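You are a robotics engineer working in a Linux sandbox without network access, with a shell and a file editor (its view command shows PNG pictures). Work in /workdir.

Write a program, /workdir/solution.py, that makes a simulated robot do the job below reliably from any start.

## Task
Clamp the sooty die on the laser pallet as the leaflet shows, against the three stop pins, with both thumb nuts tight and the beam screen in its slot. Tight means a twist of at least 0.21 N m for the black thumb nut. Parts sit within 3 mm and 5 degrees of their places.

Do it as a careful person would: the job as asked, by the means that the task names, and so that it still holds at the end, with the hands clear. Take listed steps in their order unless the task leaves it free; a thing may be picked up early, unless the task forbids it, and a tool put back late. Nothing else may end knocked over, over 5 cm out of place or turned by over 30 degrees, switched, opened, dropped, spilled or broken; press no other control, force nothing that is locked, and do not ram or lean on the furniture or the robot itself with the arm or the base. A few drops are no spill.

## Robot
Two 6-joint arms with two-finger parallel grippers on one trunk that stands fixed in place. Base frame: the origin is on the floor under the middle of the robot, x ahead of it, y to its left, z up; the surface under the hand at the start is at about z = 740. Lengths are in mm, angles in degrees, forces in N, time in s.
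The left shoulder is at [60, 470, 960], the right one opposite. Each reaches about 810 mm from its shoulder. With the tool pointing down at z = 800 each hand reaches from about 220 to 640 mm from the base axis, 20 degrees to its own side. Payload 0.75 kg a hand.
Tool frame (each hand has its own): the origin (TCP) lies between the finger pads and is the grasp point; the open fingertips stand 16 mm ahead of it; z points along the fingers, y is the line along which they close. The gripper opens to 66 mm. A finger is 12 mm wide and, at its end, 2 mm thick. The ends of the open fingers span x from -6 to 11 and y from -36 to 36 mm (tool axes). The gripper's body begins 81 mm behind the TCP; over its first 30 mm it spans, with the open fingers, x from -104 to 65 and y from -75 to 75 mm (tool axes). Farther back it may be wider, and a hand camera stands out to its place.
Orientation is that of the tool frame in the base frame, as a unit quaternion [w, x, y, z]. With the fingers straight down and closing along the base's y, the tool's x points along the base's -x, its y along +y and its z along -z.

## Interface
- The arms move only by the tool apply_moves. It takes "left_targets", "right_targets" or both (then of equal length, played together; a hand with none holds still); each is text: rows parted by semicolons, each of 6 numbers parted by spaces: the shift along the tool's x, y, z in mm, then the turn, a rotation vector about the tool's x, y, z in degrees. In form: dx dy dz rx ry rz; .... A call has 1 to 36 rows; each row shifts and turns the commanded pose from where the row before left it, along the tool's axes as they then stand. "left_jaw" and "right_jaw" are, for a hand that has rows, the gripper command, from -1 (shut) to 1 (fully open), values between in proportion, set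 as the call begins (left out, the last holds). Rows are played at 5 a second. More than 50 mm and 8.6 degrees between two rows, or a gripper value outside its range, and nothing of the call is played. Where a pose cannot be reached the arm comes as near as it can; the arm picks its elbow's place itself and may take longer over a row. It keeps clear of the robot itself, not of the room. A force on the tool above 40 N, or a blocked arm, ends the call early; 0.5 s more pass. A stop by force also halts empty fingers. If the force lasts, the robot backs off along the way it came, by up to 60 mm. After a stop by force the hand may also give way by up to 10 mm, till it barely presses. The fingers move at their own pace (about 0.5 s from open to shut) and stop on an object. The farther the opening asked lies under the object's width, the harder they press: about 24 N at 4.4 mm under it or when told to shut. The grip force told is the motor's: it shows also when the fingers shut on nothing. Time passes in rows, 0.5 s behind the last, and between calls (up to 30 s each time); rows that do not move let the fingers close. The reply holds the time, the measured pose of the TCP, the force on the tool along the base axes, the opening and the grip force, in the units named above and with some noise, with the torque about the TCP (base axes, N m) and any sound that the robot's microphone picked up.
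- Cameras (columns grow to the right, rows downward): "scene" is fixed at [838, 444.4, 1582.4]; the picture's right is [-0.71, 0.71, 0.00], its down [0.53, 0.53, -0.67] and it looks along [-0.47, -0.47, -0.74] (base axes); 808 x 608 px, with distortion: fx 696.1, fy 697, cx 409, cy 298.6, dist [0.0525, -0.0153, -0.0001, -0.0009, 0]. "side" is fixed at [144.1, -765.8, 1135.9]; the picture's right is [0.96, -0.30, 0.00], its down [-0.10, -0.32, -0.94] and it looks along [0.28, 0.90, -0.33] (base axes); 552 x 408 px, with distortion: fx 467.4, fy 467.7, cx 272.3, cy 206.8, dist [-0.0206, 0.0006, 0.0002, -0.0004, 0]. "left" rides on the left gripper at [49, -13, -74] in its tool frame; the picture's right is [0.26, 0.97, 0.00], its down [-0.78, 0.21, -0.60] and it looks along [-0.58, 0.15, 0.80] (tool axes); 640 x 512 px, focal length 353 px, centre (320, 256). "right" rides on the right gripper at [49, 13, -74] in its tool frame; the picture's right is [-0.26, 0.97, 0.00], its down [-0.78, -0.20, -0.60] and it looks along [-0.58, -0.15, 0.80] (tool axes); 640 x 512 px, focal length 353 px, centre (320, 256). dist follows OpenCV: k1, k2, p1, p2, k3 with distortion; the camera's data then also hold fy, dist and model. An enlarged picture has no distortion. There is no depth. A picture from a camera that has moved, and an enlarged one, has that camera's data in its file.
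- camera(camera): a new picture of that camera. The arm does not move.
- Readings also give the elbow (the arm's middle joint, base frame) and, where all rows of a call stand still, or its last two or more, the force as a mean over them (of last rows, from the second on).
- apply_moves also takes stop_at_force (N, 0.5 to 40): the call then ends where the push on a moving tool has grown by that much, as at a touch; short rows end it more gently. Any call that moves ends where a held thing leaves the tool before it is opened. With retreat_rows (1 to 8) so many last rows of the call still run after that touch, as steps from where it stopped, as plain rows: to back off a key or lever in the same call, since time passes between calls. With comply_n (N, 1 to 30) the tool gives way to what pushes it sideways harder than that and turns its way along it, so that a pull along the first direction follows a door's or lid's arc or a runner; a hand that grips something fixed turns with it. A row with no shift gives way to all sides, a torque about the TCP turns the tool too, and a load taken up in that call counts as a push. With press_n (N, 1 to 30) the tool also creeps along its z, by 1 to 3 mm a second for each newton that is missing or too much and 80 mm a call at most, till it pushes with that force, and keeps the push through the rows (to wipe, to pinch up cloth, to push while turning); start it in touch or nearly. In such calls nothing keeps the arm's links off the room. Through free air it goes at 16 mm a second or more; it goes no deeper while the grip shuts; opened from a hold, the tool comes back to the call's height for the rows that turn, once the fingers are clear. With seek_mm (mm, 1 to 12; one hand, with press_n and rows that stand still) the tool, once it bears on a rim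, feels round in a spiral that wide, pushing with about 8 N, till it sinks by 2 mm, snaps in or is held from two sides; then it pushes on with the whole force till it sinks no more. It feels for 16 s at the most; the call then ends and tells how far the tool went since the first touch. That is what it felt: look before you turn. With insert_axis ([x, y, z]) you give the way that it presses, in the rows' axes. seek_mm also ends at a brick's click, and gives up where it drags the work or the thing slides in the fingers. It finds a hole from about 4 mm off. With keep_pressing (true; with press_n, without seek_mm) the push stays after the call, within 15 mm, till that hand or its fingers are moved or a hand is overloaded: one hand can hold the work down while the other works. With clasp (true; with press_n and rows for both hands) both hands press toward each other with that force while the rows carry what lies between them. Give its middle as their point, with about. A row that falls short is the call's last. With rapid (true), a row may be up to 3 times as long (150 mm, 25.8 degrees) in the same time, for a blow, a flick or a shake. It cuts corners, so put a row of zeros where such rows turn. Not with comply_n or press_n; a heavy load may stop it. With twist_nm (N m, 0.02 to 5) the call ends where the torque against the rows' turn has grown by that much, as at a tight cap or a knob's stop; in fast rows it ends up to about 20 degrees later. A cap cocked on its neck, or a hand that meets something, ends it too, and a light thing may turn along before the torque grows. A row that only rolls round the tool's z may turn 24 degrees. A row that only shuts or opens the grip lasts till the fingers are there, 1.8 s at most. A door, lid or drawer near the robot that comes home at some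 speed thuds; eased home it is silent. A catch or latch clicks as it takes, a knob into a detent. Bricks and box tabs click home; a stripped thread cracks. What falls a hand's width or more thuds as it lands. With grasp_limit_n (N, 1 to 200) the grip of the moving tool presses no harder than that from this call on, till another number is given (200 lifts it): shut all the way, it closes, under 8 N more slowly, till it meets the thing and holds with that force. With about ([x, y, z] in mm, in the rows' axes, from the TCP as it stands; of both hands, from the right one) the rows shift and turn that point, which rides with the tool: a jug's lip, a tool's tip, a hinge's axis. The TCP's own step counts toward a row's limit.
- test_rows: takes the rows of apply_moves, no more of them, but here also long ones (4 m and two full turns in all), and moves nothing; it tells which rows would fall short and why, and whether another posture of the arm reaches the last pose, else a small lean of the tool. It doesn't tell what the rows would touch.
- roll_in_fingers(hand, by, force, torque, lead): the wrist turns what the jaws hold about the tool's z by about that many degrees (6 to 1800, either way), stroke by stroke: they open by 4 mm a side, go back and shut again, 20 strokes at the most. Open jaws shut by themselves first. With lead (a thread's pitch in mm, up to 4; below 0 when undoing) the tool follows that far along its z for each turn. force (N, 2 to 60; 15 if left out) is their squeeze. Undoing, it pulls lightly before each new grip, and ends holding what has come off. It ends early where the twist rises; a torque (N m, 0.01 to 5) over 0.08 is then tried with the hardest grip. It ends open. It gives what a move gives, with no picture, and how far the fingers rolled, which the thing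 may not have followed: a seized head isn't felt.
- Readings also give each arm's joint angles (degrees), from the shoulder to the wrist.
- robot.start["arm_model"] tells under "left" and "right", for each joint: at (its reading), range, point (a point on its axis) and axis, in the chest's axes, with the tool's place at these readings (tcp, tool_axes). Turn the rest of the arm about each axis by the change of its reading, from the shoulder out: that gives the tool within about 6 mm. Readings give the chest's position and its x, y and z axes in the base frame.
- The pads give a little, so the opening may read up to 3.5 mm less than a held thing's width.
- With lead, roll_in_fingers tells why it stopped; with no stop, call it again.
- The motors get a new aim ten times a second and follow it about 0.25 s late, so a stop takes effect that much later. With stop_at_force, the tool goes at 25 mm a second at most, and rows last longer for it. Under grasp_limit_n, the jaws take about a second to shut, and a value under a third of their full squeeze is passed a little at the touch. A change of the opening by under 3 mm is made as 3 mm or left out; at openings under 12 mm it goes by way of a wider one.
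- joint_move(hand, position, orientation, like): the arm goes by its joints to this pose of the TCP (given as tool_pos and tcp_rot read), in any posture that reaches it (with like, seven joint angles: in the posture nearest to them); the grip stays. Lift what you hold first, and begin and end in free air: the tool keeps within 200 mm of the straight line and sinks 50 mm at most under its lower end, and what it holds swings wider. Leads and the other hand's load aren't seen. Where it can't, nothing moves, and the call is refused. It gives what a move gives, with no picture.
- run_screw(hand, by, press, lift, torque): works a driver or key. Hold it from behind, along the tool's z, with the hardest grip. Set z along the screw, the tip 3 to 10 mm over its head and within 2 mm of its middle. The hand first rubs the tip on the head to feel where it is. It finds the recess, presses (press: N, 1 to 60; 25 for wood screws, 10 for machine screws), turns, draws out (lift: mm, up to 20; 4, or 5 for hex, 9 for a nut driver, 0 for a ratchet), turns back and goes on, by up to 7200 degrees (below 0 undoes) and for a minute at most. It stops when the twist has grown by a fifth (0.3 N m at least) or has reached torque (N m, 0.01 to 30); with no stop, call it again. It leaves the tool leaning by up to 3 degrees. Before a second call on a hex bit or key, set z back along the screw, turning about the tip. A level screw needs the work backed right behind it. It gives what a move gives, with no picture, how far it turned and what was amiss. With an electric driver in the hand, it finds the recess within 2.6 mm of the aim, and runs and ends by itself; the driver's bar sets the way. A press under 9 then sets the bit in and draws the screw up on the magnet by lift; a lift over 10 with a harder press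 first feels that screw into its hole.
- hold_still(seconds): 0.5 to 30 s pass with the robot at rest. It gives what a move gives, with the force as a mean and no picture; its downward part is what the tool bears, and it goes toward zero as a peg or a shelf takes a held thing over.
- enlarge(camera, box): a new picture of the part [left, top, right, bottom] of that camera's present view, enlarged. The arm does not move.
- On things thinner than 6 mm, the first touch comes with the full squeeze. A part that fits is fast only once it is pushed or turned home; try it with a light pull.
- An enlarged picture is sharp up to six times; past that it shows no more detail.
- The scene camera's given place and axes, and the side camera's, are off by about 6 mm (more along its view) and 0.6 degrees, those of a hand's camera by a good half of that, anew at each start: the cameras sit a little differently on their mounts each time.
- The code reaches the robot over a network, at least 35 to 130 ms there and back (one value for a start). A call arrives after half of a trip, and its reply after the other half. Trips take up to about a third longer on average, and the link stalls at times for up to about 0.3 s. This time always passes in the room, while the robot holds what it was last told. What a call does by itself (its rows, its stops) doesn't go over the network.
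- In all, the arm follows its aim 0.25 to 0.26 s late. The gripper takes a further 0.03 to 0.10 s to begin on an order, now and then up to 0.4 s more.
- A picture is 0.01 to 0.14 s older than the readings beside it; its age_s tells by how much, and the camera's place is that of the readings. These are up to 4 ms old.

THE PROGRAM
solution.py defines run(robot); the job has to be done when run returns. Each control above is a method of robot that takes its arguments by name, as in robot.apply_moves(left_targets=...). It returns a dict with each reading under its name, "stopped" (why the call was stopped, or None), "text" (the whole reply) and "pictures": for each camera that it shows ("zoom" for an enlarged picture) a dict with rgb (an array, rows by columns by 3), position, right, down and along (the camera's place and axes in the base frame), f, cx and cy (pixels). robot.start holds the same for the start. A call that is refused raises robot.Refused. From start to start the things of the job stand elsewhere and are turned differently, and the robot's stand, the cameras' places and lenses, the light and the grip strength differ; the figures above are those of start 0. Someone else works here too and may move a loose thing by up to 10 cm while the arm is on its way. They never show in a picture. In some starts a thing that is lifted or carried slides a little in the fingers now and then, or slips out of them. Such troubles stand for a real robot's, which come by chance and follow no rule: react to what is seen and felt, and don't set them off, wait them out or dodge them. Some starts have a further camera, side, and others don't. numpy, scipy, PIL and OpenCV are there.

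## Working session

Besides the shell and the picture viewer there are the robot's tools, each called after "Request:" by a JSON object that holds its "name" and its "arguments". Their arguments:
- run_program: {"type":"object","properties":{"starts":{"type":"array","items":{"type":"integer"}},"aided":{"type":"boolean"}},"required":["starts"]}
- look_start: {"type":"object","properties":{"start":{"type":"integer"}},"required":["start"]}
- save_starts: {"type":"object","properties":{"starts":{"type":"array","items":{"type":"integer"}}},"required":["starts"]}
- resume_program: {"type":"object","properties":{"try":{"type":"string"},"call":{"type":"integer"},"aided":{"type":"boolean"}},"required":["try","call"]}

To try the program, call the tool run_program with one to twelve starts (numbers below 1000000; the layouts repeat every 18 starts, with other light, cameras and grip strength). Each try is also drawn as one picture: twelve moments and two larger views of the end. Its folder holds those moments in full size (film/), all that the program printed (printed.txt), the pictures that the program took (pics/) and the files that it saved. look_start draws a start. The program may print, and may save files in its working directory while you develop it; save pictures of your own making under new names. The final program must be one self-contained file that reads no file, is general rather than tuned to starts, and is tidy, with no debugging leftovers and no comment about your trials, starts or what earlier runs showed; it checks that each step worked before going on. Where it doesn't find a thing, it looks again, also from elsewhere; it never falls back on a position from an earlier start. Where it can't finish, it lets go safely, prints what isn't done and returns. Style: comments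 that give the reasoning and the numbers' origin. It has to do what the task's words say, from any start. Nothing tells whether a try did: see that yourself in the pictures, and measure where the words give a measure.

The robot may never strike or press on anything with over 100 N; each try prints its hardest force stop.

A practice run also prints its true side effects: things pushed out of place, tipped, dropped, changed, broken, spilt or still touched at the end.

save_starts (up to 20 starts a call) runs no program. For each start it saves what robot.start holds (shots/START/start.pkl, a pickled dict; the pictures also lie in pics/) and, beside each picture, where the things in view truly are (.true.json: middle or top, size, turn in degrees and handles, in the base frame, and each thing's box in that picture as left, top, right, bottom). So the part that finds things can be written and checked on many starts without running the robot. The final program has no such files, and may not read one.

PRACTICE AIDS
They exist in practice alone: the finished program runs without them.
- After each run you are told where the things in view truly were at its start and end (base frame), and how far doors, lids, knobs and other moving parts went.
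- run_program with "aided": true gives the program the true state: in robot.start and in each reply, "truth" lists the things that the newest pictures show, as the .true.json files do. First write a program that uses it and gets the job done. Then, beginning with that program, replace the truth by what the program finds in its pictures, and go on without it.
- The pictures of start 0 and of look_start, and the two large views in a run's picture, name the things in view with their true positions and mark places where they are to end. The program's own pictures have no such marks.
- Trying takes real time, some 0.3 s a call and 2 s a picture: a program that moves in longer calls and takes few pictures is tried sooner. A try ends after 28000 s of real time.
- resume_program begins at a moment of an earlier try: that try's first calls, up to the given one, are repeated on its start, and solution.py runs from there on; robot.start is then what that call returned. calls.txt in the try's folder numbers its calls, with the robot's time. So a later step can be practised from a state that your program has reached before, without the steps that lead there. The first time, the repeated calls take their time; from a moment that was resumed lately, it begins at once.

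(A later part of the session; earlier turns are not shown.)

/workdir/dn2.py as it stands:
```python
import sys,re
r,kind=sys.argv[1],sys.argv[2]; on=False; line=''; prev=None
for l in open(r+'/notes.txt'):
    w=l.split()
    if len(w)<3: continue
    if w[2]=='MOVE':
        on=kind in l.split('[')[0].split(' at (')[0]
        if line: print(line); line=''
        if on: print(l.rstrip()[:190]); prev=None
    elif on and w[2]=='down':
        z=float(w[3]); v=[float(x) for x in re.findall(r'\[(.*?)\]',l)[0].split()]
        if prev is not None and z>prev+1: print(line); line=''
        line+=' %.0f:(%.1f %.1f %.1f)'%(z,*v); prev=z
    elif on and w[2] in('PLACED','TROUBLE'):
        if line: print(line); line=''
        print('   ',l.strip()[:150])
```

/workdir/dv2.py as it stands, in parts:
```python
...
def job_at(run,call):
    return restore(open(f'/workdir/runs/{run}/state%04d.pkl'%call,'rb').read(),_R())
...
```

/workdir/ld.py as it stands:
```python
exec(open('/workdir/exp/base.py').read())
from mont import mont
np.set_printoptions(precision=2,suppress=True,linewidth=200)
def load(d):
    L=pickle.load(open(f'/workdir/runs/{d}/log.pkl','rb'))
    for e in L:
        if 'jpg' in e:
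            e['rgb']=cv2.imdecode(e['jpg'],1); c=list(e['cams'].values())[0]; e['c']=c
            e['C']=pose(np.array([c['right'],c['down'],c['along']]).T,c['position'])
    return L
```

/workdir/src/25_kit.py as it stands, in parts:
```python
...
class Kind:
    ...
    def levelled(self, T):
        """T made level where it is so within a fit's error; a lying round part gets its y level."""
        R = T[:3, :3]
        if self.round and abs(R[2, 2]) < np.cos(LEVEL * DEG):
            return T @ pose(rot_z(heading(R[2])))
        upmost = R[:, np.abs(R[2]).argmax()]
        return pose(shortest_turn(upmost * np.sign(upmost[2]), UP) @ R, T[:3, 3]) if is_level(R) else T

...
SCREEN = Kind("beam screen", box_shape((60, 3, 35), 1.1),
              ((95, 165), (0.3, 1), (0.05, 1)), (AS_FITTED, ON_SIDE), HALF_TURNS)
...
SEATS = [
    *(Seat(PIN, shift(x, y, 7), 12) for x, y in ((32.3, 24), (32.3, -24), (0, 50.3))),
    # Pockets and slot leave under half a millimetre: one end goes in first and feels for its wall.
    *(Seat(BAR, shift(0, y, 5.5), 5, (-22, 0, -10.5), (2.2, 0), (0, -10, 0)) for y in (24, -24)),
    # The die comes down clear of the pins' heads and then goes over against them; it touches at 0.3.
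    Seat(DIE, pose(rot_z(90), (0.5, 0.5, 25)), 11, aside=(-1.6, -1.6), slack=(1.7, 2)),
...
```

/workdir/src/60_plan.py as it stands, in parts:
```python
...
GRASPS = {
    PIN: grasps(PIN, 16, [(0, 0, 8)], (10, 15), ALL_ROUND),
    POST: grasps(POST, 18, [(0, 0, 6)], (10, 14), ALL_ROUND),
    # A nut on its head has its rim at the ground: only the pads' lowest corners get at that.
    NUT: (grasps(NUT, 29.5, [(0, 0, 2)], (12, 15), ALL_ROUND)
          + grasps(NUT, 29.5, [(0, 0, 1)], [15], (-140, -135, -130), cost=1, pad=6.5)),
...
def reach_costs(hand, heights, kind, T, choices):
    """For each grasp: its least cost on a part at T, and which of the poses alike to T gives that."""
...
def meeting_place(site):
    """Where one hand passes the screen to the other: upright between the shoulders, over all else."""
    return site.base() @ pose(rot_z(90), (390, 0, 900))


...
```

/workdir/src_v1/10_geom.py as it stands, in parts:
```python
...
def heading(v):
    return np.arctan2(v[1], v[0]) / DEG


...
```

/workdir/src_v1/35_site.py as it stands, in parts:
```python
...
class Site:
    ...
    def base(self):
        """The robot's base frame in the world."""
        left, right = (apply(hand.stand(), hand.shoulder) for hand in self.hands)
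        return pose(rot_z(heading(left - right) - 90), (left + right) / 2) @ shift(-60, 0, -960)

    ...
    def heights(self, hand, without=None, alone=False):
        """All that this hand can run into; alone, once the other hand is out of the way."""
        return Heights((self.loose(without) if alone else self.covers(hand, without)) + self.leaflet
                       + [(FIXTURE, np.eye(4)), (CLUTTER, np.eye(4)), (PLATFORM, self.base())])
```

```bash
cd /workdir; for s in 0 4 11 17 2 15; do echo "== $s"; python dn2.py runs/016_start$s "rest bar" | cut -c1-260 | head -20; done
```

```text
== 0
  617   74 MOVE left rest bar 1.76 the rest bar at (0, 24) on the pallet [-68.84 359.01 -21.62] [  -0.65   21.54  129.46   32.99   37.37 -133.43] [ 55.97  42.07  80.44 -21.33  47.37  68.39]
 6:(1.3 0.4 5.6) 4:(1.2 0.1 4.1) 2:(2.1 -0.3 2.6) 2:(1.2 -0.2 2.1) 2:(0.7 -0.2 2.1) 1:(0.4 0.5 2.5) 1:(0.2 0.4 2.5) 1:(-0.0 0.4 2.5) -0:(0.2 0.6 1.7) -3:(-0.1 -0.1 0.1) -6:(0.2 -0.4 -0.1)
    713   80 PLACED rest bar the rest bar at (0, 24) on the pallet [-0.36 -0.02 -0.02  1.68  1.35 -0.42]
  713   80 MOVE left rest bar 0.72 the rest bar at (0, -24) on the pallet [ 30.21 306.84  -9.62] [ 17.63  25.41 113.79   4.01  29.86 -13.39] [54.4  55.2  52.06 -7.85 66.19 56.22]
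 6:(1.3 -0.1 5.2) 4:(1.3 0.1 4.4) 2:(1.6 0.5 1.9) 2:(0.5 0.1 1.1) 2:(0.8 0.3 1.5) 1:(-2.0 -1.2 4.6) 1:(-1.9 -1.3 4.8) 1:(-1.9 -1.3 4.6) -0:(-1.9 -1.4 4.6) -3:(0.1 -3.0 3.7)
 6:(2.1 -0.1 6.8) 4:(1.4 0.6 3.3) 2:(2.2 -0.1 2.0) 2:(1.0 0.0 0.7) 2:(0.5 0.5 1.7) 1:(-1.9 -0.8 3.7) 1:(-2.1 -0.7 3.9) 1:(-2.0 -1.3 3.7) -0:(-1.6 -1.6 3.7) -3:(-1.5 -1.6 3.9)
 6:(2.7 -0.0 6.5) 4:(2.1 0.8 3.7) 2:(2.6 -0.7 3.4) 2:(0.1 -0.5 1.1) 2:(0.2 -0.4 0.8) 1:(-1.6 -1.3 3.6) 1:(-2.0 -1.9 3.6) 1:(-1.9 -2.3 3.8) -0:(-1.7 -2.1 3.8) -3:(-1.5 -2.2 3.7)
 6:(1.5 0.2 5.8) 4:(2.2 -0.1 4.5) 2:(1.9 0.0 3.0) 2:(2.0 -0.1 3.4) 2:(1.9 -0.4 3.4) 1:(-1.6 -1.3 3.5) 1:(-1.6 -1.5 3.7) 1:(-1.3 -1.6 4.0) -0:(-1.2 -1.6 4.0) -3:(-0.9 -1.9 3.9)
 6:(2.4 -0.1 6.2) 4:(2.3 -0.1 3.6) 2:(2.7 -0.1 3.0) 2:(2.7 -0.1 3.0) 2:(0.3 0.4 1.4) 1:(-1.5 -0.2 3.5) 1:(-1.5 -0.7 3.5) 1:(-1.5 -0.8 3.9) -0:(-0.9 -1.5 3.9) -3:(-0.8 -1.7 3.8)
 6:(2.1 0.8 5.6) 4:(1.9 1.2 3.9) 2:(2.1 1.1 3.9) 2:(1.1 -0.4 3.1) 2:(1.1 -0.1 2.8) 1:(-2.5 -0.8 3.9) 1:(-2.3 -1.2 3.7) 1:(-2.2 -0.9 3.9) -0:(-1.2 -1.6 3.9) -3:(-0.9 -1.8 3.8)
    937   93 TROUBLE the rest bar at (0, -24) on the pallet does not go in
  938   94 MOVE left rest bar 0.23 the rest bar at (0, -24) on the pallet [ -0.41 -23.51  43.46] [54.76 51.63 51.65 -8.83 69.47 56.18] [54.74 54.65 53.26 -9.14 64.86 56.84]
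 6:(1.9 -0.8 6.0) 4:(1.8 -0.6 3.4) 2:(2.2 -0.6 3.2) 2:(0.8 -0.3 1.3) 2:(0.7 0.2 1.1) 1:(-2.2 -1.6 3.7) 1:(-2.3 -1.4 3.7) 1:(-1.7 -2.1 4.1) -0:(-1.5 -2.3 4.1) -3:(-0.8 -2.6 4.0)
 6:(2.6 -0.6 7.1) 4:(2.1 0.2 2.9) 2:(2.4 0.2 1.6) 2:(1.0 -0.0 0.9) 2:(0.9 0.1 1.4) 1:(-1.7 -1.0 4.0) 1:(-1.7 -1.1 3.8) 1:(-1.7 -1.6 4.0) -0:(-1.4 -1.7 4.0) -3:(-0.3 -2.6 3.9)
 6:(2.9 -0.3 7.0) 4:(2.4 0.1 5.0) 2:(2.3 -0.5 0.9) 2:(0.9 -1.1 -0.1) 2:(0.2 -0.9 1.0) 1:(-1.1 -0.4 4.1) 1:(-0.7 -0.5 2.4) 1:(-0.6 -0.2 2.6) -0:(-0.8 -0.3 1.7) -3:(-0.9 -0.3 -0.2)
    1047  100 PLACED rest bar the rest bar at (0, -24) on the pallet [-0.28 -0.03 -0.47  1.21  1.35 -0.52]
== 4
  623   78 MOVE left rest bar 1.95 the rest bar at (0, 24) on the pallet [-86.39 228.09  -9.62] [ 30.44  19.75 124.84 -12.42  29.91  51.09] [44.25 44.84 72.38 -7.37 57.36 48.01]
 6:(2.8 0.4 7.3) 4:(2.2 0.5 4.3) 2:(1.9 0.1 2.3) 2:(0.4 0.2 1.1) 2:(-0.0 0.6 2.7) 1:(-1.8 0.7 5.1) 1:(-1.7 0.4 5.2) 1:(-1.6 0.1 5.0) -0:(-0.4 0.4 4.3) -3:(-0.3 -0.3 0.1) -6:(0.1 -0.6 0.0)
    699   84 PLACED rest bar the rest bar at (0, 24) on the pallet [-0.67 -0.02  0.09  1.92 -0.36  1.13]
  700   84 MOVE left rest bar 0.72 the rest bar at (0, -24) on the pallet [-65.39 276.09  -9.62] [ 13.58  21.26 123.48  14.84  29.24 129.14] [  47.26   53.82   55.63   -7.35   65.04 -130.  ]
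 6:(2.7 -1.0 7.8) 4:(2.0 -0.2 4.7) 2:(1.7 0.3 2.4) 2:(0.8 1.1 -0.5) 2:(0.7 1.1 -0.2) 1:(-1.9 0.2 4.0) 1:(-1.4 -0.8 3.8) 1:(-1.7 -0.8 5.4) -0:(-0.7 -1.2 5.2)
 6:(2.2 0.1 5.7) 4:(2.6 -0.4 4.5) 2:(3.5 -1.4 4.1) 2:(1.0 0.5 2.1) 2:(0.5 0.9 1.7) 1:(-1.8 -3.0 3.9) 1:(-1.8 -3.4 3.7) 1:(-1.6 -3.4 5.2) -0:(-1.5 -3.4 5.2)
 6:(1.9 0.2 5.3) 4:(1.5 0.5 4.3) 2:(1.6 0.1 2.4) 2:(-0.1 0.3 0.6) 2:(-0.0 0.4 0.6) 1:(-3.5 -0.9 3.7) 1:(-3.3 -1.6 3.8) 1:(-2.1 -2.1 5.0) -0:(-0.8 -2.6 5.2)
 6:(1.2 0.0 3.6) 4:(2.1 0.2 3.6) 2:(3.0 0.4 3.1) 2:(1.6 1.4 -1.0) 2:(0.9 1.8 -0.7) 1:(-1.1 -0.5 3.8) 1:(-0.9 -1.4 3.7) 1:(-0.3 -1.7 5.0) -0:(-0.2 -1.7 5.0) -3:(0.6 -2.7 4.8)
 6:(2.3 -0.8 5.0) 4:(2.3 -0.0 3.2) 2:(2.4 0.6 1.6) 2:(0.0 0.7 -0.2) 2:(-0.0 0.8 -0.1) 1:(-2.6 -1.6 3.8) 1:(-1.9 -2.0 3.8) 1:(-1.7 -2.4 5.0) -0:(-0.6 -2.5 4.8) -3:(-0.1 -3.1 4.1)
 6:(1.7 -0.1 6.5) 4:(2.0 -0.5 5.1) 2:(2.3 -0.1 3.0) 2:(1.9 -0.7 2.7) 2:(1.1 0.2 2.0) 1:(-2.6 -1.6 4.0) 1:(-2.7 -1.5 3.7) 1:(-2.2 -2.0 5.0) -0:(-1.7 -2.3 5.2)
    940   96 TROUBLE the rest bar at (0, -24) on the pallet does not go in
  942   96 MOVE left rest bar 2.16 the rest bar at (0, -24) on the pallet [  0.01 -21.66  38.7 ] [  46.64   53.32   49.88   -5.33   73.95 -132.8 ] [  46.81   56.38   50.43   -5.48   70.36 -1
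 6:(2.4 -0.4 5.7) 4:(1.8 0.6 4.1) 2:(2.7 -0.6 3.5) 2:(0.6 0.9 -0.2) 2:(0.3 1.0 1.5) 1:(-2.3 0.6 3.8) 1:(-2.1 0.3 3.7) 1:(-1.6 0.4 3.6) -0:(-1.5 0.3 3.5) -3:(-1.3 0.3 3.5)
 6:(2.5 -1.7 7.2) 4:(2.5 -0.6 4.2) 2:(2.4 -0.4 3.7) 2:(0.6 0.5 0.5) 2:(0.4 0.8 1.7) 1:(-0.6 -1.5 3.7) 1:(-0.7 -1.4 3.8) 1:(-0.6 -1.2 4.8) -0:(0.0 -1.9 4.7) -3:(1.1 -3.1 4.6)
 6:(2.6 0.3 8.3) 4:(2.9 -0.5 5.7) 2:(1.6 0.3 1.7) 2:(0.1 -0.5 0.1) 2:(-0.2 0.4 0.8) 1:(-2.9 -1.2 3.7) 1:(-2.6 -1.6 3.5) 1:(-2.2 -2.3 4.8) -0:(-1.2 -2.6 4.7) -3:(0.8 -3.6 4.3)
 6:(2.6 0.2 6.3) 4:(2.4 -0.4 3.8) 2:(2.5 -0.6 3.7) 2:(1.8 -0.5 3.7) 2:(0.3 0.7 3.2) 1:(-3.2 -0.6 3.9) 1:(-2.9 -1.1 3.6) 1:(-1.7 -1.7 4.8) -0:(-1.0 -2.0 5.0) -3:(1.6 -3.7 4.5)
 6:(2.6 -0.6 6.7) 4:(1.1 0.6 2.9) 2:(2.0 0.7 1.6) 2:(0.0 1.2 -1.0) 2:(0.0 1.6 0.5) 1:(-1.9 -1.6 3.7) 1:(-1.8 -1.8 3.5) 1:(-1.5 -1.9 4.8) -0:(-0.7 -2.7 4.9) -3:(-0.2 -3.0 4.8)
 6:(1.8 0.3 4.7) 4:(1.6 0.4 3.9) 2:(1.9 0.3 2.1) 2:(1.2 0.7 1.7) 2:(1.2 0.6 1.9) 1:(-3.1 -0.9 3.8) 1:(-2.5 -1.1 3.7) 1:(-2.0 -0.4 3.8) -0:(-1.2 -0.5 3.5) -3:(0.5 -0.1 -0.1)
    1165  108 PLACED rest bar the rest bar at (0, -24) on the pallet [ 0.16 -0.03 -0.48  0.83 -0.57  0.78]
== 11
  775  101 MOVE left rest bar 3.23 the rest bar at (0, 24) on the pallet [-110.14  357.7   -21.62] [ 16.61  21.19 126.17  -1.53  30.3  -11.74] [  47.49   55.78   51.39   -1.95   70.57 -135.0
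 6:(1.4 -0.3 7.4) 4:(1.3 0.2 5.6) 2:(0.8 0.2 3.4) 2:(-0.2 -0.7 -0.3) 2:(-0.2 -0.7 -0.1) 1:(-2.3 -0.4 3.8) 1:(-2.5 -0.4 3.7) 1:(-2.2 -1.1 3.9) -0:(-1.0 -0.5 1.5) -3:(-0.5 -1.3 -0.7)
    854  106 PLACED rest bar the rest bar at (0, 24) on the pallet [ 0.11 -0.03 -0.04  1.2  -0.53  0.4 ]
  855  107 MOVE left rest bar 3.88 the rest bar at (0, -24) on the pallet [-101.73  270.16   -9.62] [  23.96   32.98  102.3     7.22   60.95 -163.73] [ 55.71  55.98  53.5  -20.76  58.15  60.
 6:(1.4 0.5 4.8) 4:(0.7 0.3 3.1) 2:(0.8 0.3 2.7) 2:(0.7 0.1 2.5) 2:(0.6 0.1 2.6) 1:(-0.8 -2.4 5.0) 1:(-0.4 -1.8 4.7) 1:(-0.7 -1.4 4.6) -0:(-0.5 -1.3 4.5) -3:(-0.2 -1.6 4.4)
 6:(2.0 0.5 5.9) 4:(2.0 0.3 2.9) 2:(1.1 0.3 2.0) 2:(0.8 0.2 1.6) 2:(0.9 0.3 1.9) 1:(-1.2 -1.6 5.0) 1:(-0.7 -2.1 4.9) 1:(-1.4 -0.8 5.0) -0:(-1.3 -0.8 4.9) -3:(-1.0 -0.8 4.9)
 6:(1.7 0.6 5.3) 4:(2.4 -0.2 4.0) 2:(1.0 -0.4 0.3) 2:(0.7 -0.6 0.3) 2:(0.6 -0.6 0.6) 1:(-2.4 -2.5 4.9) 1:(-2.1 -2.9 4.9) 1:(-2.7 -2.1 4.8) -0:(-2.5 -2.1 4.7) -3:(-0.6 -3.1 4.4)
 6:(1.1 -0.6 6.3) 4:(1.2 0.2 4.8) 2:(1.8 0.3 1.2) 2:(1.8 0.8 0.3) 2:(1.2 0.9 3.0) 1:(-1.5 -1.4 5.0) 1:(-1.3 -1.6 4.7) 1:(-1.1 -2.0 4.7) -0:(-1.0 -2.0 4.6) -3:(-0.4 -2.5 4.3)
 6:(2.0 0.7 6.9) 4:(1.7 1.2 4.3) 2:(1.9 0.2 1.8) 2:(0.4 -0.1 1.4) 2:(0.4 0.5 2.2) 1:(-1.5 -1.2 4.6) 1:(-1.7 -1.4 4.5) 1:(-1.9 -1.4 4.8) -0:(-1.6 -1.6 4.8) -3:(-0.5 -2.3 4.6)
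 6:(1.2 0.5 4.8) 4:(2.0 -0.6 4.7) 2:(2.9 -0.4 1.3) 2:(1.8 -0.5 0.7) 2:(1.4 -0.3 2.3) 1:(-0.8 -1.1 4.9) 1:(-0.6 -1.4 4.8) 1:(-0.5 -1.6 4.7) -0:(0.0 -2.3 4.7) -3:(0.8 -2.9 4.5)
    1102  118 TROUBLE the rest bar at (0, -24) on the pallet does not go in
 1104  118 MOVE left rest bar 1.46 the rest bar at (0, -24) on the pallet [ -0.55 -24.44  44.23] [ 56.37  52.04  53.74 -21.87  61.16  60.45] [ 56.24  55.25  55.22 -22.75  56.72  62.15]
 6:(1.8 -0.0 5.9) 4:(2.9 -0.7 4.4) 2:(1.0 0.1 0.9) 2:(0.8 0.2 2.8) 2:(0.6 0.4 2.9) 1:(-3.3 -1.3 5.1) 1:(-1.9 -2.1 4.8) 1:(-2.0 -2.1 4.6) -0:(-0.8 -2.3 5.0) -3:(0.1 -2.9 4.5)
 6:(2.6 0.6 4.2) 4:(1.9 0.1 3.7) 2:(1.1 0.0 1.1) 2:(0.8 -0.3 1.6) 2:(0.8 0.2 2.2) 1:(0.6 -0.2 3.5) 1:(0.5 0.3 2.3) 1:(0.1 0.1 3.5) -0:(0.4 -0.1 1.8) -3:(0.5 0.1 1.1) -6:(0.9 -0.5 -0.3)
    1207  123 PLACED rest bar the rest bar at (0, -24) on the pallet [-0.72 -0.01  0.12  0.82 -0.04  0.26]
== 17
  705   90 MOVE left rest bar 3.02 the rest bar at (0, 24) on the pallet [ 78.68 370.01 -21.62] [   6.87   46.21   81.85   32.97   64.56 -125.56] [ 64.34  58.76  50.91 -30.57  60.34  76.96]
 6:(2.5 -0.3 6.7) 4:(2.3 0.3 4.1) 2:(2.4 0.0 3.8) 2:(1.2 -0.1 3.1) 2:(1.1 0.0 3.3) 1:(-1.3 -2.9 4.4) 1:(-1.7 -2.7 4.5) 1:(-1.6 -2.5 4.5) -0:(-1.6 -2.4 4.5) -3:(-0.8 -2.5 4.6)
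 6:(2.3 1.6 4.7) 4:(2.3 1.5 4.6) 2:(1.9 0.1 1.7) 2:(1.7 0.1 1.6) 2:(1.6 0.0 1.7) 1:(1.4 -0.0 2.7) 1:(-0.6 0.8 4.4) 1:(-1.0 0.5 4.4) -0:(-0.8 0.1 4.4) -3:(0.0 -1.4 4.4)
 6:(1.2 0.7 5.2) 4:(2.2 -0.1 4.9) 2:(2.6 -1.3 3.8) 2:(0.9 -0.8 2.3) 2:(0.8 -0.8 2.3) 1:(0.6 -0.6 2.9) 1:(-2.6 -0.8 4.5) 1:(-2.9 -0.7 4.3) -0:(-2.4 -1.0 4.3) -3:(-1.2 -2.1 4.4)
 6:(1.6 -0.8 6.8) 4:(1.4 -0.2 4.3) 2:(2.4 0.5 1.5) 2:(2.1 0.0 1.9) 2:(2.1 0.5 2.2) 1:(-0.4 -0.5 4.7) 1:(-1.1 -0.7 4.7) 1:(-0.9 -0.7 4.6) -0:(-0.9 -1.2 4.6) -3:(-0.6 -1.6 4.6)
 6:(1.9 -0.7 7.3) 4:(1.7 0.6 3.8) 2:(1.4 0.7 1.0) 2:(1.2 0.5 1.1) 2:(1.2 0.5 1.3) 1:(0.7 0.8 2.1) 1:(-2.1 -1.2 4.5) 1:(-2.3 -1.2 4.7) -0:(-2.0 -1.7 4.6) -3:(-0.8 -2.9 4.6)
 6:(2.3 -0.2 7.3) 4:(2.4 -0.0 5.6) 2:(2.2 -0.1 4.2) 2:(2.0 -0.4 4.1) 2:(2.0 -0.4 4.0) 1:(1.2 0.2 4.5) 1:(0.9 0.4 4.5) 1:(0.7 0.6 4.5) -0:(1.0 0.5 4.2) -3:(1.6 -0.5 3.4)
    928  102 TROUBLE the rest bar at (0, 24) on the pallet does not go in
  930  102 MOVE left rest bar 1.93 the rest bar at (0, 24) on the pallet [-0.28 25.17 40.31] [ 64.7   55.55  50.5  -30.24  63.9   74.46] [ 64.66  58.9   50.79 -31.18  60.72  76.45]
 6:(1.5 0.0 4.6) 4:(1.7 0.1 5.0) 2:(2.7 -0.2 1.2) 2:(2.5 -0.1 0.7) 2:(2.5 0.1 0.9) 1:(1.9 0.1 4.0) 1:(-0.5 -0.3 4.7) 1:(-0.9 -0.1 4.6) -0:(-0.9 -0.4 4.6) -3:(-0.7 -0.4 4.5)
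 6:(1.5 0.3 4.6) 4:(1.6 0.2 4.1) 2:(2.1 0.1 2.8) 2:(2.0 0.0 2.6) 2:(1.8 0.1 2.6) 1:(1.7 -0.1 3.7) 1:(1.6 0.2 2.9) 1:(1.6 0.2 3.3) -0:(1.6 -0.0 3.2) -3:(1.6 -0.7 2.7)
    1025  108 PLACED rest bar the rest bar at (0, 24) on the pallet [ 0.03 -0.01 -0.07  1.83  1.36 -0.26]
 1029  111 MOVE left rest bar 7.28 the rest bar at (-124, 50) on the pallet [-67.46 287.2   -9.27] [ 39.18  28.27 108.64   2.05  45.99 103.49] [63.4  51.71 62.73  0.59 65.32 62.84]
 1:(0.5 -0.1 1.1) -1:(0.6 -0.3 1.0) -3:(1.5 -0.9 -0.0)
    1094  117 PLACED rest bar None [ 1.11 -0.67  0.1   0.23  2.85  0.6 ]
 1095  117 MOVE right rest bar 0.50 the rest bar at (0, -24) on the pallet [-122.89   49.33   -9.62] [60.3  45.56 74.19  0.64 62.81 61.03] [44.7  47.14 67.84  0.66 67.6  46.03]
 6:(2.1 -0.6 4.6) 4:(2.1 0.4 4.2) 2:(2.5 0.0 1.6) 2:(0.8 -0.3 -0.2) 2:(0.1 -0.3 0.9) 1:(-0.6 -0.2 3.7) 1:(-0.4 0.0 2.1) 1:(-0.6 -0.2 1.7) -0:(-0.4 -0.2 0.6) -3:(-0.7 -0.2 -0.1)
    1178  123 PLACED rest bar the rest bar at (0, -24) on the pallet [-0.35  0.03 -0.05 -2.21 -0.41 -0.62]
== 2
  683   79 MOVE left rest bar 1.76 the rest bar at (0, 24) on the pallet [-47.94 212.19  -9.18] [ 45.36  43.76  80.47 -16.31  68.45 123.55] [ 53.95  57.25  50.44 -16.71  62.25  63.69]
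 6:(1.3 0.7 5.1) 4:(1.1 0.3 2.2) 2:(1.6 -0.0 2.3) 2:(1.0 -0.2 2.2) 2:(-1.6 0.0 5.0) 1:(-3.5 -0.2 5.0) 1:(-2.8 -0.7 5.0) 1:(-2.8 -0.5 5.0) -0:(-2.8 -0.5 5.0)
 6:(1.5 -0.5 5.7) 4:(1.1 0.2 2.2) 2:(2.0 -0.8 2.8) 2:(1.0 -0.1 1.8) 2:(0.8 0.1 2.6) 1:(-1.1 1.4 5.0) 1:(-1.4 1.1 4.9) 1:(-1.1 0.4 4.9) -0:(0.2 0.1 2.1) -3:(0.4 -0.1 0.0) -6:(0.4 -0.2 0.1)
    797   86 PLACED rest bar the rest bar at (0, 24) on the pallet [-0.47 -0.08 -0.14  2.04 -0.49  0.9 ]
  803   90 MOVE left rest bar 19.92 the rest bar at (-124, 220) on the pallet [-118.45  348.07  -26.12] [ 25.47  22.59 125.62   1.45  32.38 -98.91] [  42.57   28.41  110.08    1.36   42.06 -
 1:(-0.7 0.1 1.4) -1:(-0.9 0.3 0.5) -3:(-0.6 0.2 0.4) -6:(-0.2 -0.1 0.1)
    860   96 PLACED rest bar None [-1.06  0.79  0.2  -0.99 -0.16  0.86]
  864   99 MOVE left rest bar 12.99 the rest bar at (-124, -20) on the pallet [-125.06  219.8   -14.12] [ 20.54  30.52 128.36  90.74  41.91  31.86] [  50.2    44.37   91.29   78.77   27.78 -
 1:(-0.8 0.7 0.1) -1:(-0.1 -0.3 0.3) -3:(0.2 -0.8 0.3) -6:(0.4 -1.3 0.2)
    943  104 PLACED rest bar None [-0.84  0.36  0.3   2.1   0.4   0.16]
  943  105 MOVE right rest bar 0.72 the rest bar at (0, -24) on the pallet [-124.84  -19.64   -9.62] [  61.03   42.94   81.04  -13.67   51.05 -111.13] [  49.78   55.56   52.67  -10.82   64.9
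 6:(2.0 -0.6 5.6) 4:(2.0 -0.6 4.3) 2:(1.2 0.2 2.1) 2:(1.0 0.2 0.3) 2:(0.8 0.1 0.8) 1:(-2.0 -0.0 4.9) 1:(-1.7 0.7 4.8) 1:(-1.8 0.5 4.9) -0:(-1.6 0.7 4.8) -3:(0.7 2.5 4.2)
 6:(2.8 1.1 7.8) 4:(1.6 0.1 2.8) 2:(1.5 0.1 2.3) 2:(1.0 0.1 1.1) 2:(0.7 -0.5 2.1) 1:(-2.9 -0.5 5.1) 1:(-2.8 -0.5 5.1) 1:(-2.9 -0.3 5.0) -0:(-1.8 0.7 4.8) -3:(0.0 2.7 4.6)
 6:(1.0 -0.9 5.4) 4:(1.9 0.3 4.6) 2:(3.1 1.5 3.8) 2:(0.8 -0.5 2.1) 2:(0.6 -0.5 2.2) 1:(-2.0 1.5 4.1) 1:(-1.2 2.1 4.1) 1:(-1.6 2.0 4.7) -0:(0.2 2.8 4.6) -3:(0.4 3.1 4.1)
 6:(2.8 0.1 7.8) 4:(2.4 0.2 4.4) 2:(2.5 0.6 2.2) 2:(1.7 0.6 1.5) 2:(1.2 0.6 3.5) 1:(-1.4 2.0 4.8) 1:(-1.4 2.4 4.7) 1:(-1.6 1.8 5.0) -0:(-1.0 2.2 4.5) -3:(-0.1 2.6 4.4)
 6:(2.7 1.0 5.9) 4:(2.4 0.4 4.6) 2:(2.2 0.6 3.1) 2:(0.5 0.5 0.3) 2:(0.4 0.6 1.8) 1:(-1.5 1.4 4.7) 1:(-1.3 1.5 4.5) 1:(-0.4 1.1 3.9) -0:(0.1 0.5 1.7) -3:(-0.1 0.4 -0.2)
    1170  116 PLACED rest bar the rest bar at (0, -24) on the pallet [ 0.19 -0.   -0.5  -1.92  0.83  0.79]
== 15
  574   71 MOVE left rest bar 1.95 the rest bar at (0, 24) on the pallet [-57.64 337.16 -21.62] [  7.93  26.19 116.09  -1.78  30.54   0.28] [41.45 53.81 55.09 -9.2  66.54 44.38]
 6:(2.4 -0.1 6.2) 4:(2.4 -0.1 3.7) 2:(1.5 0.2 1.1) 2:(1.1 0.5 0.3) 2:(1.1 0.7 0.6) 1:(-2.1 -1.3 4.8) 1:(-1.0 -1.9 4.9) 1:(-1.2 -1.9 5.2) -0:(-0.1 -2.5 5.1)
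 6:(2.3 -0.1 6.6) 4:(2.2 -0.1 3.4) 2:(2.3 -0.4 3.2) 2:(0.7 0.3 0.8) 2:(0.7 0.5 0.9) 1:(-1.1 -1.2 4.9) 1:(-0.6 -1.8 4.5) 1:(-0.7 -1.4 4.6) -0:(0.5 -0.3 2.4) -3:(0.6 -0.2 0.5) -6:(0.6 -0.2 -0.5)
    680   78 PLACED rest bar the rest bar at (0, 24) on the pallet [-0.04 -0.01 -0.08  2.23 -0.38  1.57]
  681   78 MOVE left rest bar 1.76 the rest bar at (0, -24) on the pallet [-37.1  273.21  -9.62] [ 23.99  29.06 110.25 -32.15  34.12  76.07] [ 47.42  57.01  51.13 -18.78  61.87  54.57]
 6:(2.1 0.5 6.3) 4:(2.2 0.4 3.9) 2:(2.1 0.6 2.0) 2:(1.0 0.5 0.4) 2:(0.8 0.8 0.9) 1:(-1.7 -2.1 5.6) 1:(-1.6 -2.3 5.5) 1:(-1.5 -2.1 5.6) -0:(-1.2 -2.2 5.5)
 6:(2.3 0.1 6.5) 4:(2.0 0.4 4.4) 2:(2.1 -0.6 2.6) 2:(0.8 0.6 0.9) 2:(0.7 0.6 2.1) 1:(-1.8 -1.1 5.5) 1:(-1.4 -1.7 5.5) 1:(-1.5 -1.6 5.3) -0:(-1.2 -2.0 5.2)
 6:(1.8 -0.3 6.5) 4:(1.5 0.0 3.7) 2:(1.4 -0.5 0.8) 2:(0.3 -0.1 0.4) 2:(0.0 -0.1 1.8) 1:(-1.6 -1.0 5.3) 1:(-0.1 -0.8 4.7) 1:(-0.3 -0.8 4.6) -0:(-0.1 -0.6 1.9) -3:(0.1 -0.5 0.2) -6:(0.3 -0.6 0.1)
    818   87 PLACED rest bar the rest bar at (0, -24) on the pallet [-0.16 -0.02 -0.14  2.15 -0.22  1.15]
```

```bash
cd /workdir; for s in 0 1 2 3 7 8 12 13 15 17; do echo "== $s"; grep -E "SWEEP|stroke" runs/016_start$s/notes.txt | python -c "
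import sys,re
line=''
for l in sys.stdin:
    w=l.split()
    if w[2]=='SWEEP':
        if line: print(line)
        line='%s %s %s:'%(w[3],(int(w[4])-1)*7.5,w[-1])
    else:
        b=re.findall(r'\[(.*?)\]',l); t=b[1].split(); op=re.search(r'\] ([\d.]+) \[',l)[1]
        line+=' %s%.0f/%.0f'%('S' if 'stopped' in l else '',float(t[2])*100,float(op))
print(line)
" | cut -c1-260; done; grep -E "stroke" runs/016_start0/notes.txt | head -3
```

```text
== 0
left 240.0 False: 5/28 6/26 0/26 4/26 -1/26 4/26 3/28 6/28 0/26
right 240.0 True: 3/28 5/26 0/26 2/26 3/26 4/28 2/28 8/26 3/26 S-20/26 S-13/26
left 240.0 True: S-10/26 S4/27
== 1
left 240.0 False: 7/26 4/28 4/28 5/26 -1/28 1/28 3/26 3/28 -1/28 S-18/26
left 135.0 True: 17/26 12/26 13/26 13/26 19/26 12/26 13/26 14/26 17/26 16/26 16/26 19/26 13/26 18/26 14/26 17/26 S-12/26 S-6/26 S-2/26 S-10/0 S-2/27 S-20/26 S18/26 S20/27 S1/27 S-19/0 S24/25 S-12/26 S-9/0 S0/25 S-4/20 S-11/0 S-38/26
left 135.0 True: S16/0 S-7/0
left 135.0 True:
== 2
right 240.0 False: 7/26 4/26 6/26 7/26 2/26 8/26 7/26 4/26 2/26 S-27/26
left 150.0 True: 8/28 8/26 7/28 10/28 5/26 7/28 8/26 5/26 8/26 12/26 10/26 15/26 44/28 35/28
left 150.0 True: S-8/27 S-10/26
right 240.0 True: S-36/26 S-36/26
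== 3
left 240.0 False: 0/27 5/26 3/26 9/26 6/26 8/26 7/26 5/26 8/26
left 165.0 True: 14/26 15/28 8/26 9/26 8/28 11/26 10/26 7/28 9/26 8/28 15/28 11/26 8/28 S16/26 S5/26 S4/27
left 240.0 True: S-19/26 S-34/26
== 7
left 240.0 False: 7/28 10/28 5/26 5/26 10/26 5/26 3/26 7/26 6/26
right 150.0 True: 12/28 5/26 7/28 10/26 9/26 12/26 10/28 10/28 12/26 11/28 7/28 4/26 15/28 5/28 S-21/26 S3/27 5/26 -5/24 S1/28 S4/0 S-5/27 S-3/0 S-7/0 S-8/26 S-4/0
left 240.0 True: S-13/26 S-10/26 S0/0 S2/10 S-2/9 S4/12 S-3/0 S9/21 S14/23 S9/22 S8/24 S19/23 S4/24 S16/24 S9/15 S2/0 S-8/9 S-2/0 S2/0 S-10/26
left 240.0 True: S0/27 S-1/0 S-6/10 S-23/24 S-1/2 S-3/17 S7/10 S-14/22 S3/27 S-3/27
== 8
left 240.0 False: 7/26 10/26 5/26 -3/26 9/26 5/26 2/26 7/26 7/26 2/26 S-6/26
left 240.0 True: 3/28 8/26 7/26 4/26 6/26 8/26 5/26 4/26 4/26 S-20/26 S-35/26
left 240.0 True: S-23/26 S-39/26
== 12
left 150.0 False: 11/26 12/28 18/28 12/26 12/26 12/28 12/28 7/26 14/28 17/28 9/26 19/28
right 120.0 True: 11/26 11/26 9/26 12/26 12/28 7/26 9/28 11/28 16/26 9/26 11/28 8/26 11/28 11/28 13/26 8/26 12/26 S-25/26 S-25/26
left 150.0 True: 12/28 12/26 S-32/26 S-35/26
== 13
left 240.0 False: 4/26 5/26 3/26 3/26 6/26 2/28 5/28 4/26 4/26 1/26
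left 157.5 True: 7/26 6/28 8/26 7/28 5/26 11/28 5/26 30/28 5/26 7/28 46/26 38/28
left 165.0 True: 13/26
left 165.0 True: S-8/26 S9/27 S-10/28
left 240.0 True: S-11/26 S-2/27
== 15
left 90.0 False: 7/26 6/26 10/26 10/26 -2/26 7/26 4/26 4/26 5/26 6/26 6/26 7/26 9/26 5/26
left 90.0 False:
left 90.0 False:
== 17
left 150.0 False: 7/28 4/26 2/26 6/28 7/28 8/26 7/28 5/28 4/26 8/28 6/28 6/26 7/26
right 240.0 True: 8/26 3/26 5/28 5/28 0/26 6/26 7/26 7/26 9/26 6/26 S-22/26 S-1/26
left 150.0 True: 7/28 S-8/28 S-28/26
 1967  176 stroke 240.00 62.72  [ 4.4 -2.9 -0.7] [-0.06, -0.12, 0.05] 28.30 [ 1.44 69.89 65.26] [-0.06  0.11 -0.17 -0.16 -0.02  0.23]
 2000  177 stroke 240.00 60.93  [ 8.6 -8.3 -0.2] [-0.02, 0.14, 0.06] 26.50 [ 0.04 69.67 63.95] [ 0.06 -0.1   0.12 -0.09 -0.19  0.43]
 2026  178 stroke 240.00 60.24  [ 9.8 -9.8 -0.1] [0.36, 0.06, 0.0] 26.20 [ 0.99 69.73 63.56] [ 0.03 -0.18  0.21 -0.2  -0.43  0.33]
```

```bash
cd /workdir; cat dv.py; cat mk.sh; cat t30.py | head -30; tail -12 runs/016_start17/notes.txt | cut -c1-220; cat runs/016_start17/printed.txt; grep -n -E "TROUBLE|GIVE" runs/016_start15/notes.txt | cut -c1-200
```

```text
exec(open('/workdir/ld.py').read())
import glob,os
_rowf=row
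for f in sorted(glob.glob('/workdir/src/*.py')): exec(open(f).read())
from scipy.spatial import cKDTree
exec(open('/workdir/dv2.py').read())
#!/bin/bash
cat src/*.py $1 > solution.py
exec(open('/workdir/dv.py').read())
import re,time,sys
lay={}
for l in open('all_truth.txt'):
    if l.startswith('START'): s=int(l.split()[1]); lay[s]=[]
    else:
        m=re.match(r'\s+(.*?) \[(.*?)\] (\S+) (\S+)',l)
        if m: lay[s].append((m[1],np.array(eval(m[2]),float),float(m[3]),float(m[4])))
class Rb: pass
def mksite(s):
    rb=Rb(); rb.start={'pictures':{}}
    for h,y in (('left',430),('right',-430)): rb.start.update({h+'_tcp_rot':[0,0,1,0],h+'_tool_pos':[290,y,1010],h+'_gripper_width':66,h+'_wrist_force':[0,0,0]})
    for h,y in (('left',430),('right',-430)):
        C=pose(rot_y(180),(290,y,1010))@MN[h]; rb.start['pictures'][h]=dict(rgb=np.zeros((8,8,3)),f=353,cx=320,cy=256,position=C[:3,3],right=C[:3,0],down=C[:3,1],along=C[:3,2])
    site=Site(); site.hands=[Hand(rb,h,site) for h in('left','right')]
    P=[c for n,c,y,t in lay[s] if n=='laser pallet'][0].copy(); P[2]=772
    for h in site.hands: h.base=shift(*-P)
    site.leaflet=[(LEAFLET,shift(130,0,TABLE_TOP))]
    for n,c,y,t in lay[s]:
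        if n in KN:
            k=KN[n]
            R=rot_z(y+90)@(rot_y(t) if 0<t<60 else rot_x(t)) if k is BAR else rot_z(y)@rot_x(t)
            if k is DIE or k is STRAP or k is SCREEN: R=rot_z(y)
            c=c-P
            if t in(0,90,180): c[2]=round((c[2]-k.foot(R)+32)/4)*4-32+k.foot(R)
            site.record(Part(k),pose(R,c))
        if 'leaflet' in n: site.leaflet=[(LEAFLET,pose(rot_z(y+90),np.r_[(c-P)[:2],TABLE_TOP])@shift(-96.5))]
    return site,P
def lean(T): return angle_between(T[:3,2],-UP)
if __name__=='__main__':
 2689  204 settle left [-0.44 -0.27 -2.64] 0.25 [-0.02 -0.13 -0.23 -0.07  0.35  0.1 ]
 2691  204 settle left [0.29 0.4  0.08] 0.25 [ 0.01 -0.22  0.42  0.07 -0.41 -0.01]
 2713  204 stroke 120.00 54.24 stopped in row 17 (left hand): the torque grew by the amount asked; the commanded pose is now the measured one [ 5.1 -4.1  6.2] [0.07, 0.14, -0.08] 27.80 [-0.37 71.2  58.61] [ 0.08 -0.49  1
 2729  205 fit thumb nut 0.74 367 [-0.36 -0.15  0.04  0.08  0.12 -0.  ] [-0.3  69.66 53.86]
 2729  205 measure thumb nut 0.74 367 [-0.36 -0.15  0.04  0.08  0.12 -0.  ] [-0.3  69.66 53.86]
 2729  205 snap 126 thumb nut
 2732  205 settle left [-0.37 -0.54  1.84] 0.37 [-0.05  0.23 -0.09 -0.04  0.03  0.34]
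 2734  205 settle left [ 0.27 -1.5   1.54] 0.38 [-0.05  0.06  0.16  0.01  0.14 -0.05]
 2736  205 settle left [-1.1   1.15  1.45] 0.36 [-0.05  0.2  -0.11  0.   -0.43  0.15]
 2749  205 stroke 22.50 53.86 stopped in row 5 (left hand): the torque grew by the amount asked; the commanded pose is now the measured one [-5.1  8.   0.1] [-0.18, -0.01, -0.28] 26.20 [-3.49 69.52 58.67] [ 0.16 -0.03  0
 2761  205 CHECKPOINT 1004 1696.10
 2762  205 GIVE UP no hand can bring the beam screen at (52, 0) on the pallet
Trouble: the stop pin is not where it was
Trouble: the rest bar at (0, 24) on the pallet does not go in
Giving up: no hand can bring the beam screen at (52, 0) on the pallet
Not done: the beam screen at (52, 0) on the pallet is not in place
1231: 2641  234 TROUBLE the fingers did not get the thumb nut
1240: 2657  235 TROUBLE the fingers did not get the thumb nut
1249: 2675  236 TROUBLE the fingers did not get the thumb nut
1250: 2675  236 GIVE UP a thumb nut does not get tight
```

```bash
cd /workdir; cat dv2.py; cat > t51.py <<'E'
exec(open('dv.py').read())
job=job_at('016_start17',1004); site=job.site
part=[p for p in site.parts if p.kind is SCREEN][0]; seat=SEATS[-1]
print(part.pose, site.base()[:3,3], site.leaflet[0][1][:3,3], heading(site.leaflet[0][1][:3,0]))
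ch=GRASPS[SCREEN]; meeting=meeting_place(site)
for hand in site.hands:
    H=site.heights(hand,part,True)
    for name,T in (('take',SCREEN.levelled(part.place)),('seat',seat.pose),('meet',meeting)):
        c,p=reach_costs(hand,H,SCREEN,T,ch); print(hand.side,name); print(c.reshape(7,-1).round(1))
E
python t51.py
```

```text
def mkview(e):
    p=dict(e['c']); p['rgb']=e['rgb']; return View(p)
def draw(view,items,others=(),k=1,im=None):
    if im is None: im=cv2.resize(view.rgb[:,:,::-1],None,fx=k,fy=k,interpolation=cv2.INTER_CUBIC).copy()
    for sh,T in items:
        pts,n=visible_edges(view,sh,T,others)
        if not len(pts): continue
        px=view.project(pts); o,_=edge_peaks(view,px,n,3); good=np.abs(o).min(1)<1
        for u,g in zip(px,good): cv2.circle(im,tuple(np.rint((u+.5)*k-.5).astype(int).tolist()),1 if k>1 else 0,(0,255,0) if g else (255,0,255),-1)
    return im
def bundle(factory,params,free,obs,iters=3,doubt=(3,3,3,2,2,2),reaches=(4,2,2),prior=1.0,R=3,gate=1.5):
    """obs: list of [views, T, others]; refines params and poses"""
    params=dict(params)
    for it in range(iters):
        sh=factory(**params); shs=[factory(**{**params,k:params[k]+0.02}) for k in free]
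        H=np.eye(len(free))/prior**2; g=np.zeros(len(free)); rs=[]
        for o in obs:
            views,T,others=o[:3]; dbt=o[3] if len(o)>3 else doubt
            f=fit_edges(views,sh,T,dbt,others,reaches=reaches); o[1]=T=f.pose; A=[];B=[];r=[]
            for v in views:
                pts,n=visible_edges(v,sh,T,others)
                if len(pts)<5: continue
                px=v.project(pts); off,st=edge_peaks(v,px,n,R); k=np.abs(off).argmin(1); off=off[np.arange(len(k)),k]; ok=np.abs(off)<gate
                pts,n,px,off=pts[ok],n[ok],px[ok],off[ok]
                if len(pts)<5: continue
                eye=apply(inv(T),v.camera[:3,3]); loc=apply(inv(T),pts); cols=[]
                for s2 in shs:
                    p2,_=s2.outline(eye); dd,j=cKDTree(p2).query(loc); cols.append(((v.project(apply(T,p2[j]))-px)*n).sum(1)/0.02*(dd<0.06))
                A.append(np.einsum('ni,nij->nj',n,pixel_jacobian(v,pts,T))); B.append(np.array(cols).T); r.append(off)
            if not A: continue
            A,B,r=np.vstack(A),np.vstack(B),np.concatenate(r); w=1/np.sqrt(1+(r/(gate/4))**2)/np.sqrt(8)/.5; rs.append(r)
            A,B,r=A*w[:,None],B*w[:,None],r*w; Hi=np.linalg.inv(A.T@A+np.diag(np.array(dbt,float)**-2))
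            H+=B.T@B-B.T@A@Hi@A.T@B; g+=B.T@r-B.T@A@Hi@A.T@r
        d=np.linalg.solve(H,g)
        for k,x in zip(free,d): params[k]+=x
        r=np.concatenate(rs)
    print('rms %.3f n %d'%(r.std(),len(r)),{k:round(float(params[k]),2) for k in free})
    print('sd',np.sqrt(np.diag(np.linalg.inv(H))).round(2))
    return params
MN={'left':pose(rot_vec([-31.06,-24.0,72.35]),[49,-13,-74]),'right':pose(rot_vec([-25.72,-33.28,100.83]),[49,13,-74])}
import json
def pview(path):
    c=json.load(open(path+'.json')); c['rgb']=cv2.imread(path+'.png')[:,:,::-1].copy(); return View(c)
import pickle
KN={'stop pin':PIN,'rest bar':BAR,'heel post':POST,'sooty die':DIE,'strap clamp':STRAP,'black thumb nut':NUT,'beam screen':SCREEN}
def survey(s):
    d=pickle.load(open(f'/workdir/runs/013_start{s}/survey.pkl','rb'))
    for e in d['log']:
        v=View(dict(rgb=cv2.imdecode(e['jpg'],1),f=e['f'],cx=e['centre'][0],cy=e['centre'][1],right=[1,0,0],down=[0,1,0],along=[0,0,1],position=[0,0,0]),e['camera'])
        v.fingers=list(zip(FINGERS.values(),e['fingers'])); e['view']=v
    return d
SS=[2,4,7,8,11,12,13,15,16,17,18,23]
def note(*a): pass
class _R:
    start={}; Refused=Exception
def job_at(run,call):
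    return restore(open(f'/workdir/runs/{run}/state%04d.pkl'%call,'rb').read(),_R())
def pics_after(run,c,end=10**9):
    return [(n,f) for n,f in sorted((int(os.path.basename(f).split('_')[0]),f[:-4]) for f in glob.glob(f'/workdir/runs/{run}/pics/*.png')) if c<n<end]
def view_for(a,f,opening=66):
    v=pview(f); v.q=a.q=a.inverse(v.stated@inv(a.stated_mount)); v.camera=a.tool@a.mount; a.opening=opening
    v.fingers=[(shape,inv(a.mount)@shift(y=side*opening/2)) for side,shape in FINGERS.items()]; return v
def pics_from(run,call):
    """(note, file) for the pictures taken after a checkpoint"""
    L=open(f'/workdir/runs/{run}/notes.txt').read().split('\n'); k=[i for i,l in enumerate(L) if ' CHECKPOINT %d '%call in l][0]
    z=[l for l in L[k:] if len(l.split())>2 and l.split()[2] in('measure','candidate','calibrate')]
    return list(zip(z,[f for n,f in pics_after(run,0)][-len(z):]))
[[   0.01   -0.      1.     96.53]
 [   1.      0.     -0.01 -229.77]
 [  -0.      1.      0.    -29.33]
 [   0.      0.      0.      1.  ]] [-427.65   70.61 -769.9 ] [127.89 -90.75 -31.1 ] 2.2062259630567653
left takeTraceback (most recent call last):
  File "/workdir/t51.py", line 9, in <module>
    c,p=reach_costs(hand,H,SCREEN,T,ch); print(hand.side,name); print(c.reshape(7,-1).round(1))
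                                                                      ~~~~~~~~~^^^^^^
ValueError: cannot reshape array of size 52 into shape (7,newaxis)
```

```bash
cd /workdir; grep -n -E "START|screen" all_truth.txt | paste - - | cut -c1-120; grep -n "beam screen" runs/016_start17/notes.txt | head; ls runs/016_start17 | grep -v "^s[0-9]" | head -30; ls runs/016_start17/film; ls runs | tail -20
```

```text
1:START 0 ['scene', 'right', 'left', 'side'] [ 838.   444.4 1582.4] [328.5, 133.0, 1018.8] [317.5, -156.7, 1072.7]	2:   
17:START 1 ['scene', 'right', 'left', 'side'] [-187.  -372.8 1343.4] [344.3, 237.5, 1020.8] [283.1, -63.7, 1061.9]	18:  
34:START 2 ['scene', 'right', 'left', 'side'] [ 209.6  661.2 1467.7] [342.2, 91.2, 1033.7] [317.2, -158.0, 1076.6]	35:  
50:START 3 ['scene', 'right', 'left', 'side'] [  30.1 -263.6 1606.4] [354.0, 223.3, 1063.0] [348.6, -61.3, 994.6]	51:   
67:START 4 ['scene', 'right', 'left', 'side'] [ 289.1 -633.  1354. ] [354.8, 222.5, 1028.9] [275.0, -91.9, 1066.5]	68:  
83:START 5 ['scene', 'right', 'left', 'side'] [ 769.6 -500.1 1380.1] [450.8, 290.5, 1008.7] [347.3, -64.4, 966.8]	84:   
100:START 6 ['scene', 'right', 'left', 'side'] [ 815.3 -295.1 1556. ] [327.5, 135.2, 1029.1] [340.7, -97.1, 1003.2]	101:
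117:START 7 ['scene', 'right', 'left', 'side'] [ 170.6  882.9 1787.8] [332.6, 122.6, 1042.5] [268.8, -108.6, 1077.6]	118
133:START 8 ['scene', 'right', 'left', 'side'] [-211.8  647.  1411.1] [458.1, 303.8, 991.0] [351.8, -37.3, 992.5]	134:  
150:START 9 ['scene', 'right', 'left', 'side'] [ 851.  -262.6 1542.7] [339.2, 102.6, 1043.0] [355.0, -221.6, 1073.0]	151
167:START 10 ['scene', 'right', 'left', 'side'] [ 260.5  843.9 1338.8] [324.0, 143.0, 1013.1] [338.0, -104.4, 1022.9]	16
183:START 11 ['scene', 'right', 'left', 'side'] [ 853.4  190.8 1628. ] [342.1, 92.0, 1004.1] [391.8, -251.1, 1012.5]	188
203:START 12 ['scene', 'right', 'left', 'side'] [ 236.2 -393.9 1612.9] [329.2, 130.9, 1031.3] [268.3, -110.2, 1062.4]	20
219:START 13 ['scene', 'right', 'left', 'side'] [ 875.6  845.7 1770.6] [372.0, 190.7, 1019.2] [335.4, -114.2, 1006.4]	22
236:START 14 ['scene', 'right', 'left', 'side'] [ 651.9 -355.1 1484.8] [384.8, 326.4, 992.0] [353.3, -11.8, 965.7]	237: 
253:START 15 ['scene', 'right', 'left', 'side'] [  21.3  973.4 1689.2] [262.4, 124.5, 1093.7] [392.8, -142.0, 968.0]	254
269:START 16 ['scene', 'right', 'left', 'side'] [ 850.3  625.6 1422.7] [409.0, 265.9, 1000.0] [341.0, -94.3, 1035.7]	270
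286:START 17 ['scene', 'right', 'left', 'side'] [ 115.5 -733.  1375.8] [344.8, 78.6, 966.7] [347.7, -292.1, 1039.1]	287:
49:  298   37 LOOK right (-100, -130) ['strap clamp', 'beam screen', 'die']
56:  331   43 LOOK right (-10, -250) ['strap clamp', 'beam screen']
58:  339   45 candidate beam screen 0.57 0.81 153 [  96.53 -229.77  -29.08] [ 1.   -0.01  0.01]
1073: 2762  205 GIVE UP no hand can bring the beam screen at (52, 0) on the pallet
calls.txt
film
film.png
notes.txt
pics
printed.txt
solution.py
state0031.pkl
state0094.pkl
state0151.pkl
state0208.pkl
state0376.pkl
state0442.pkl
state0530.pkl
state0565.pkl
state0623.pkl
state0668.pkl
state0707.pkl
state0742.pkl
state0776.pkl
state0876.pkl
state0970.pkl
state1004.pkl
00_0s.png
01_63s.png
02_99s.png
03_167s.png
04_270s.png
05_423s.png
06_578s.png
07_792s.png
08_976s.png
09_1203s.png
10_1405s.png
11_1702s.png
014_start5
015_start0
015_start10
015_start13
015_start2
015_start3
015_start5
016_start0
016_start1
016_start11
016_start12
016_start13
016_start15
016_start17
016_start2
016_start3
016_start4
016_start7
016_start8
017_start0
```

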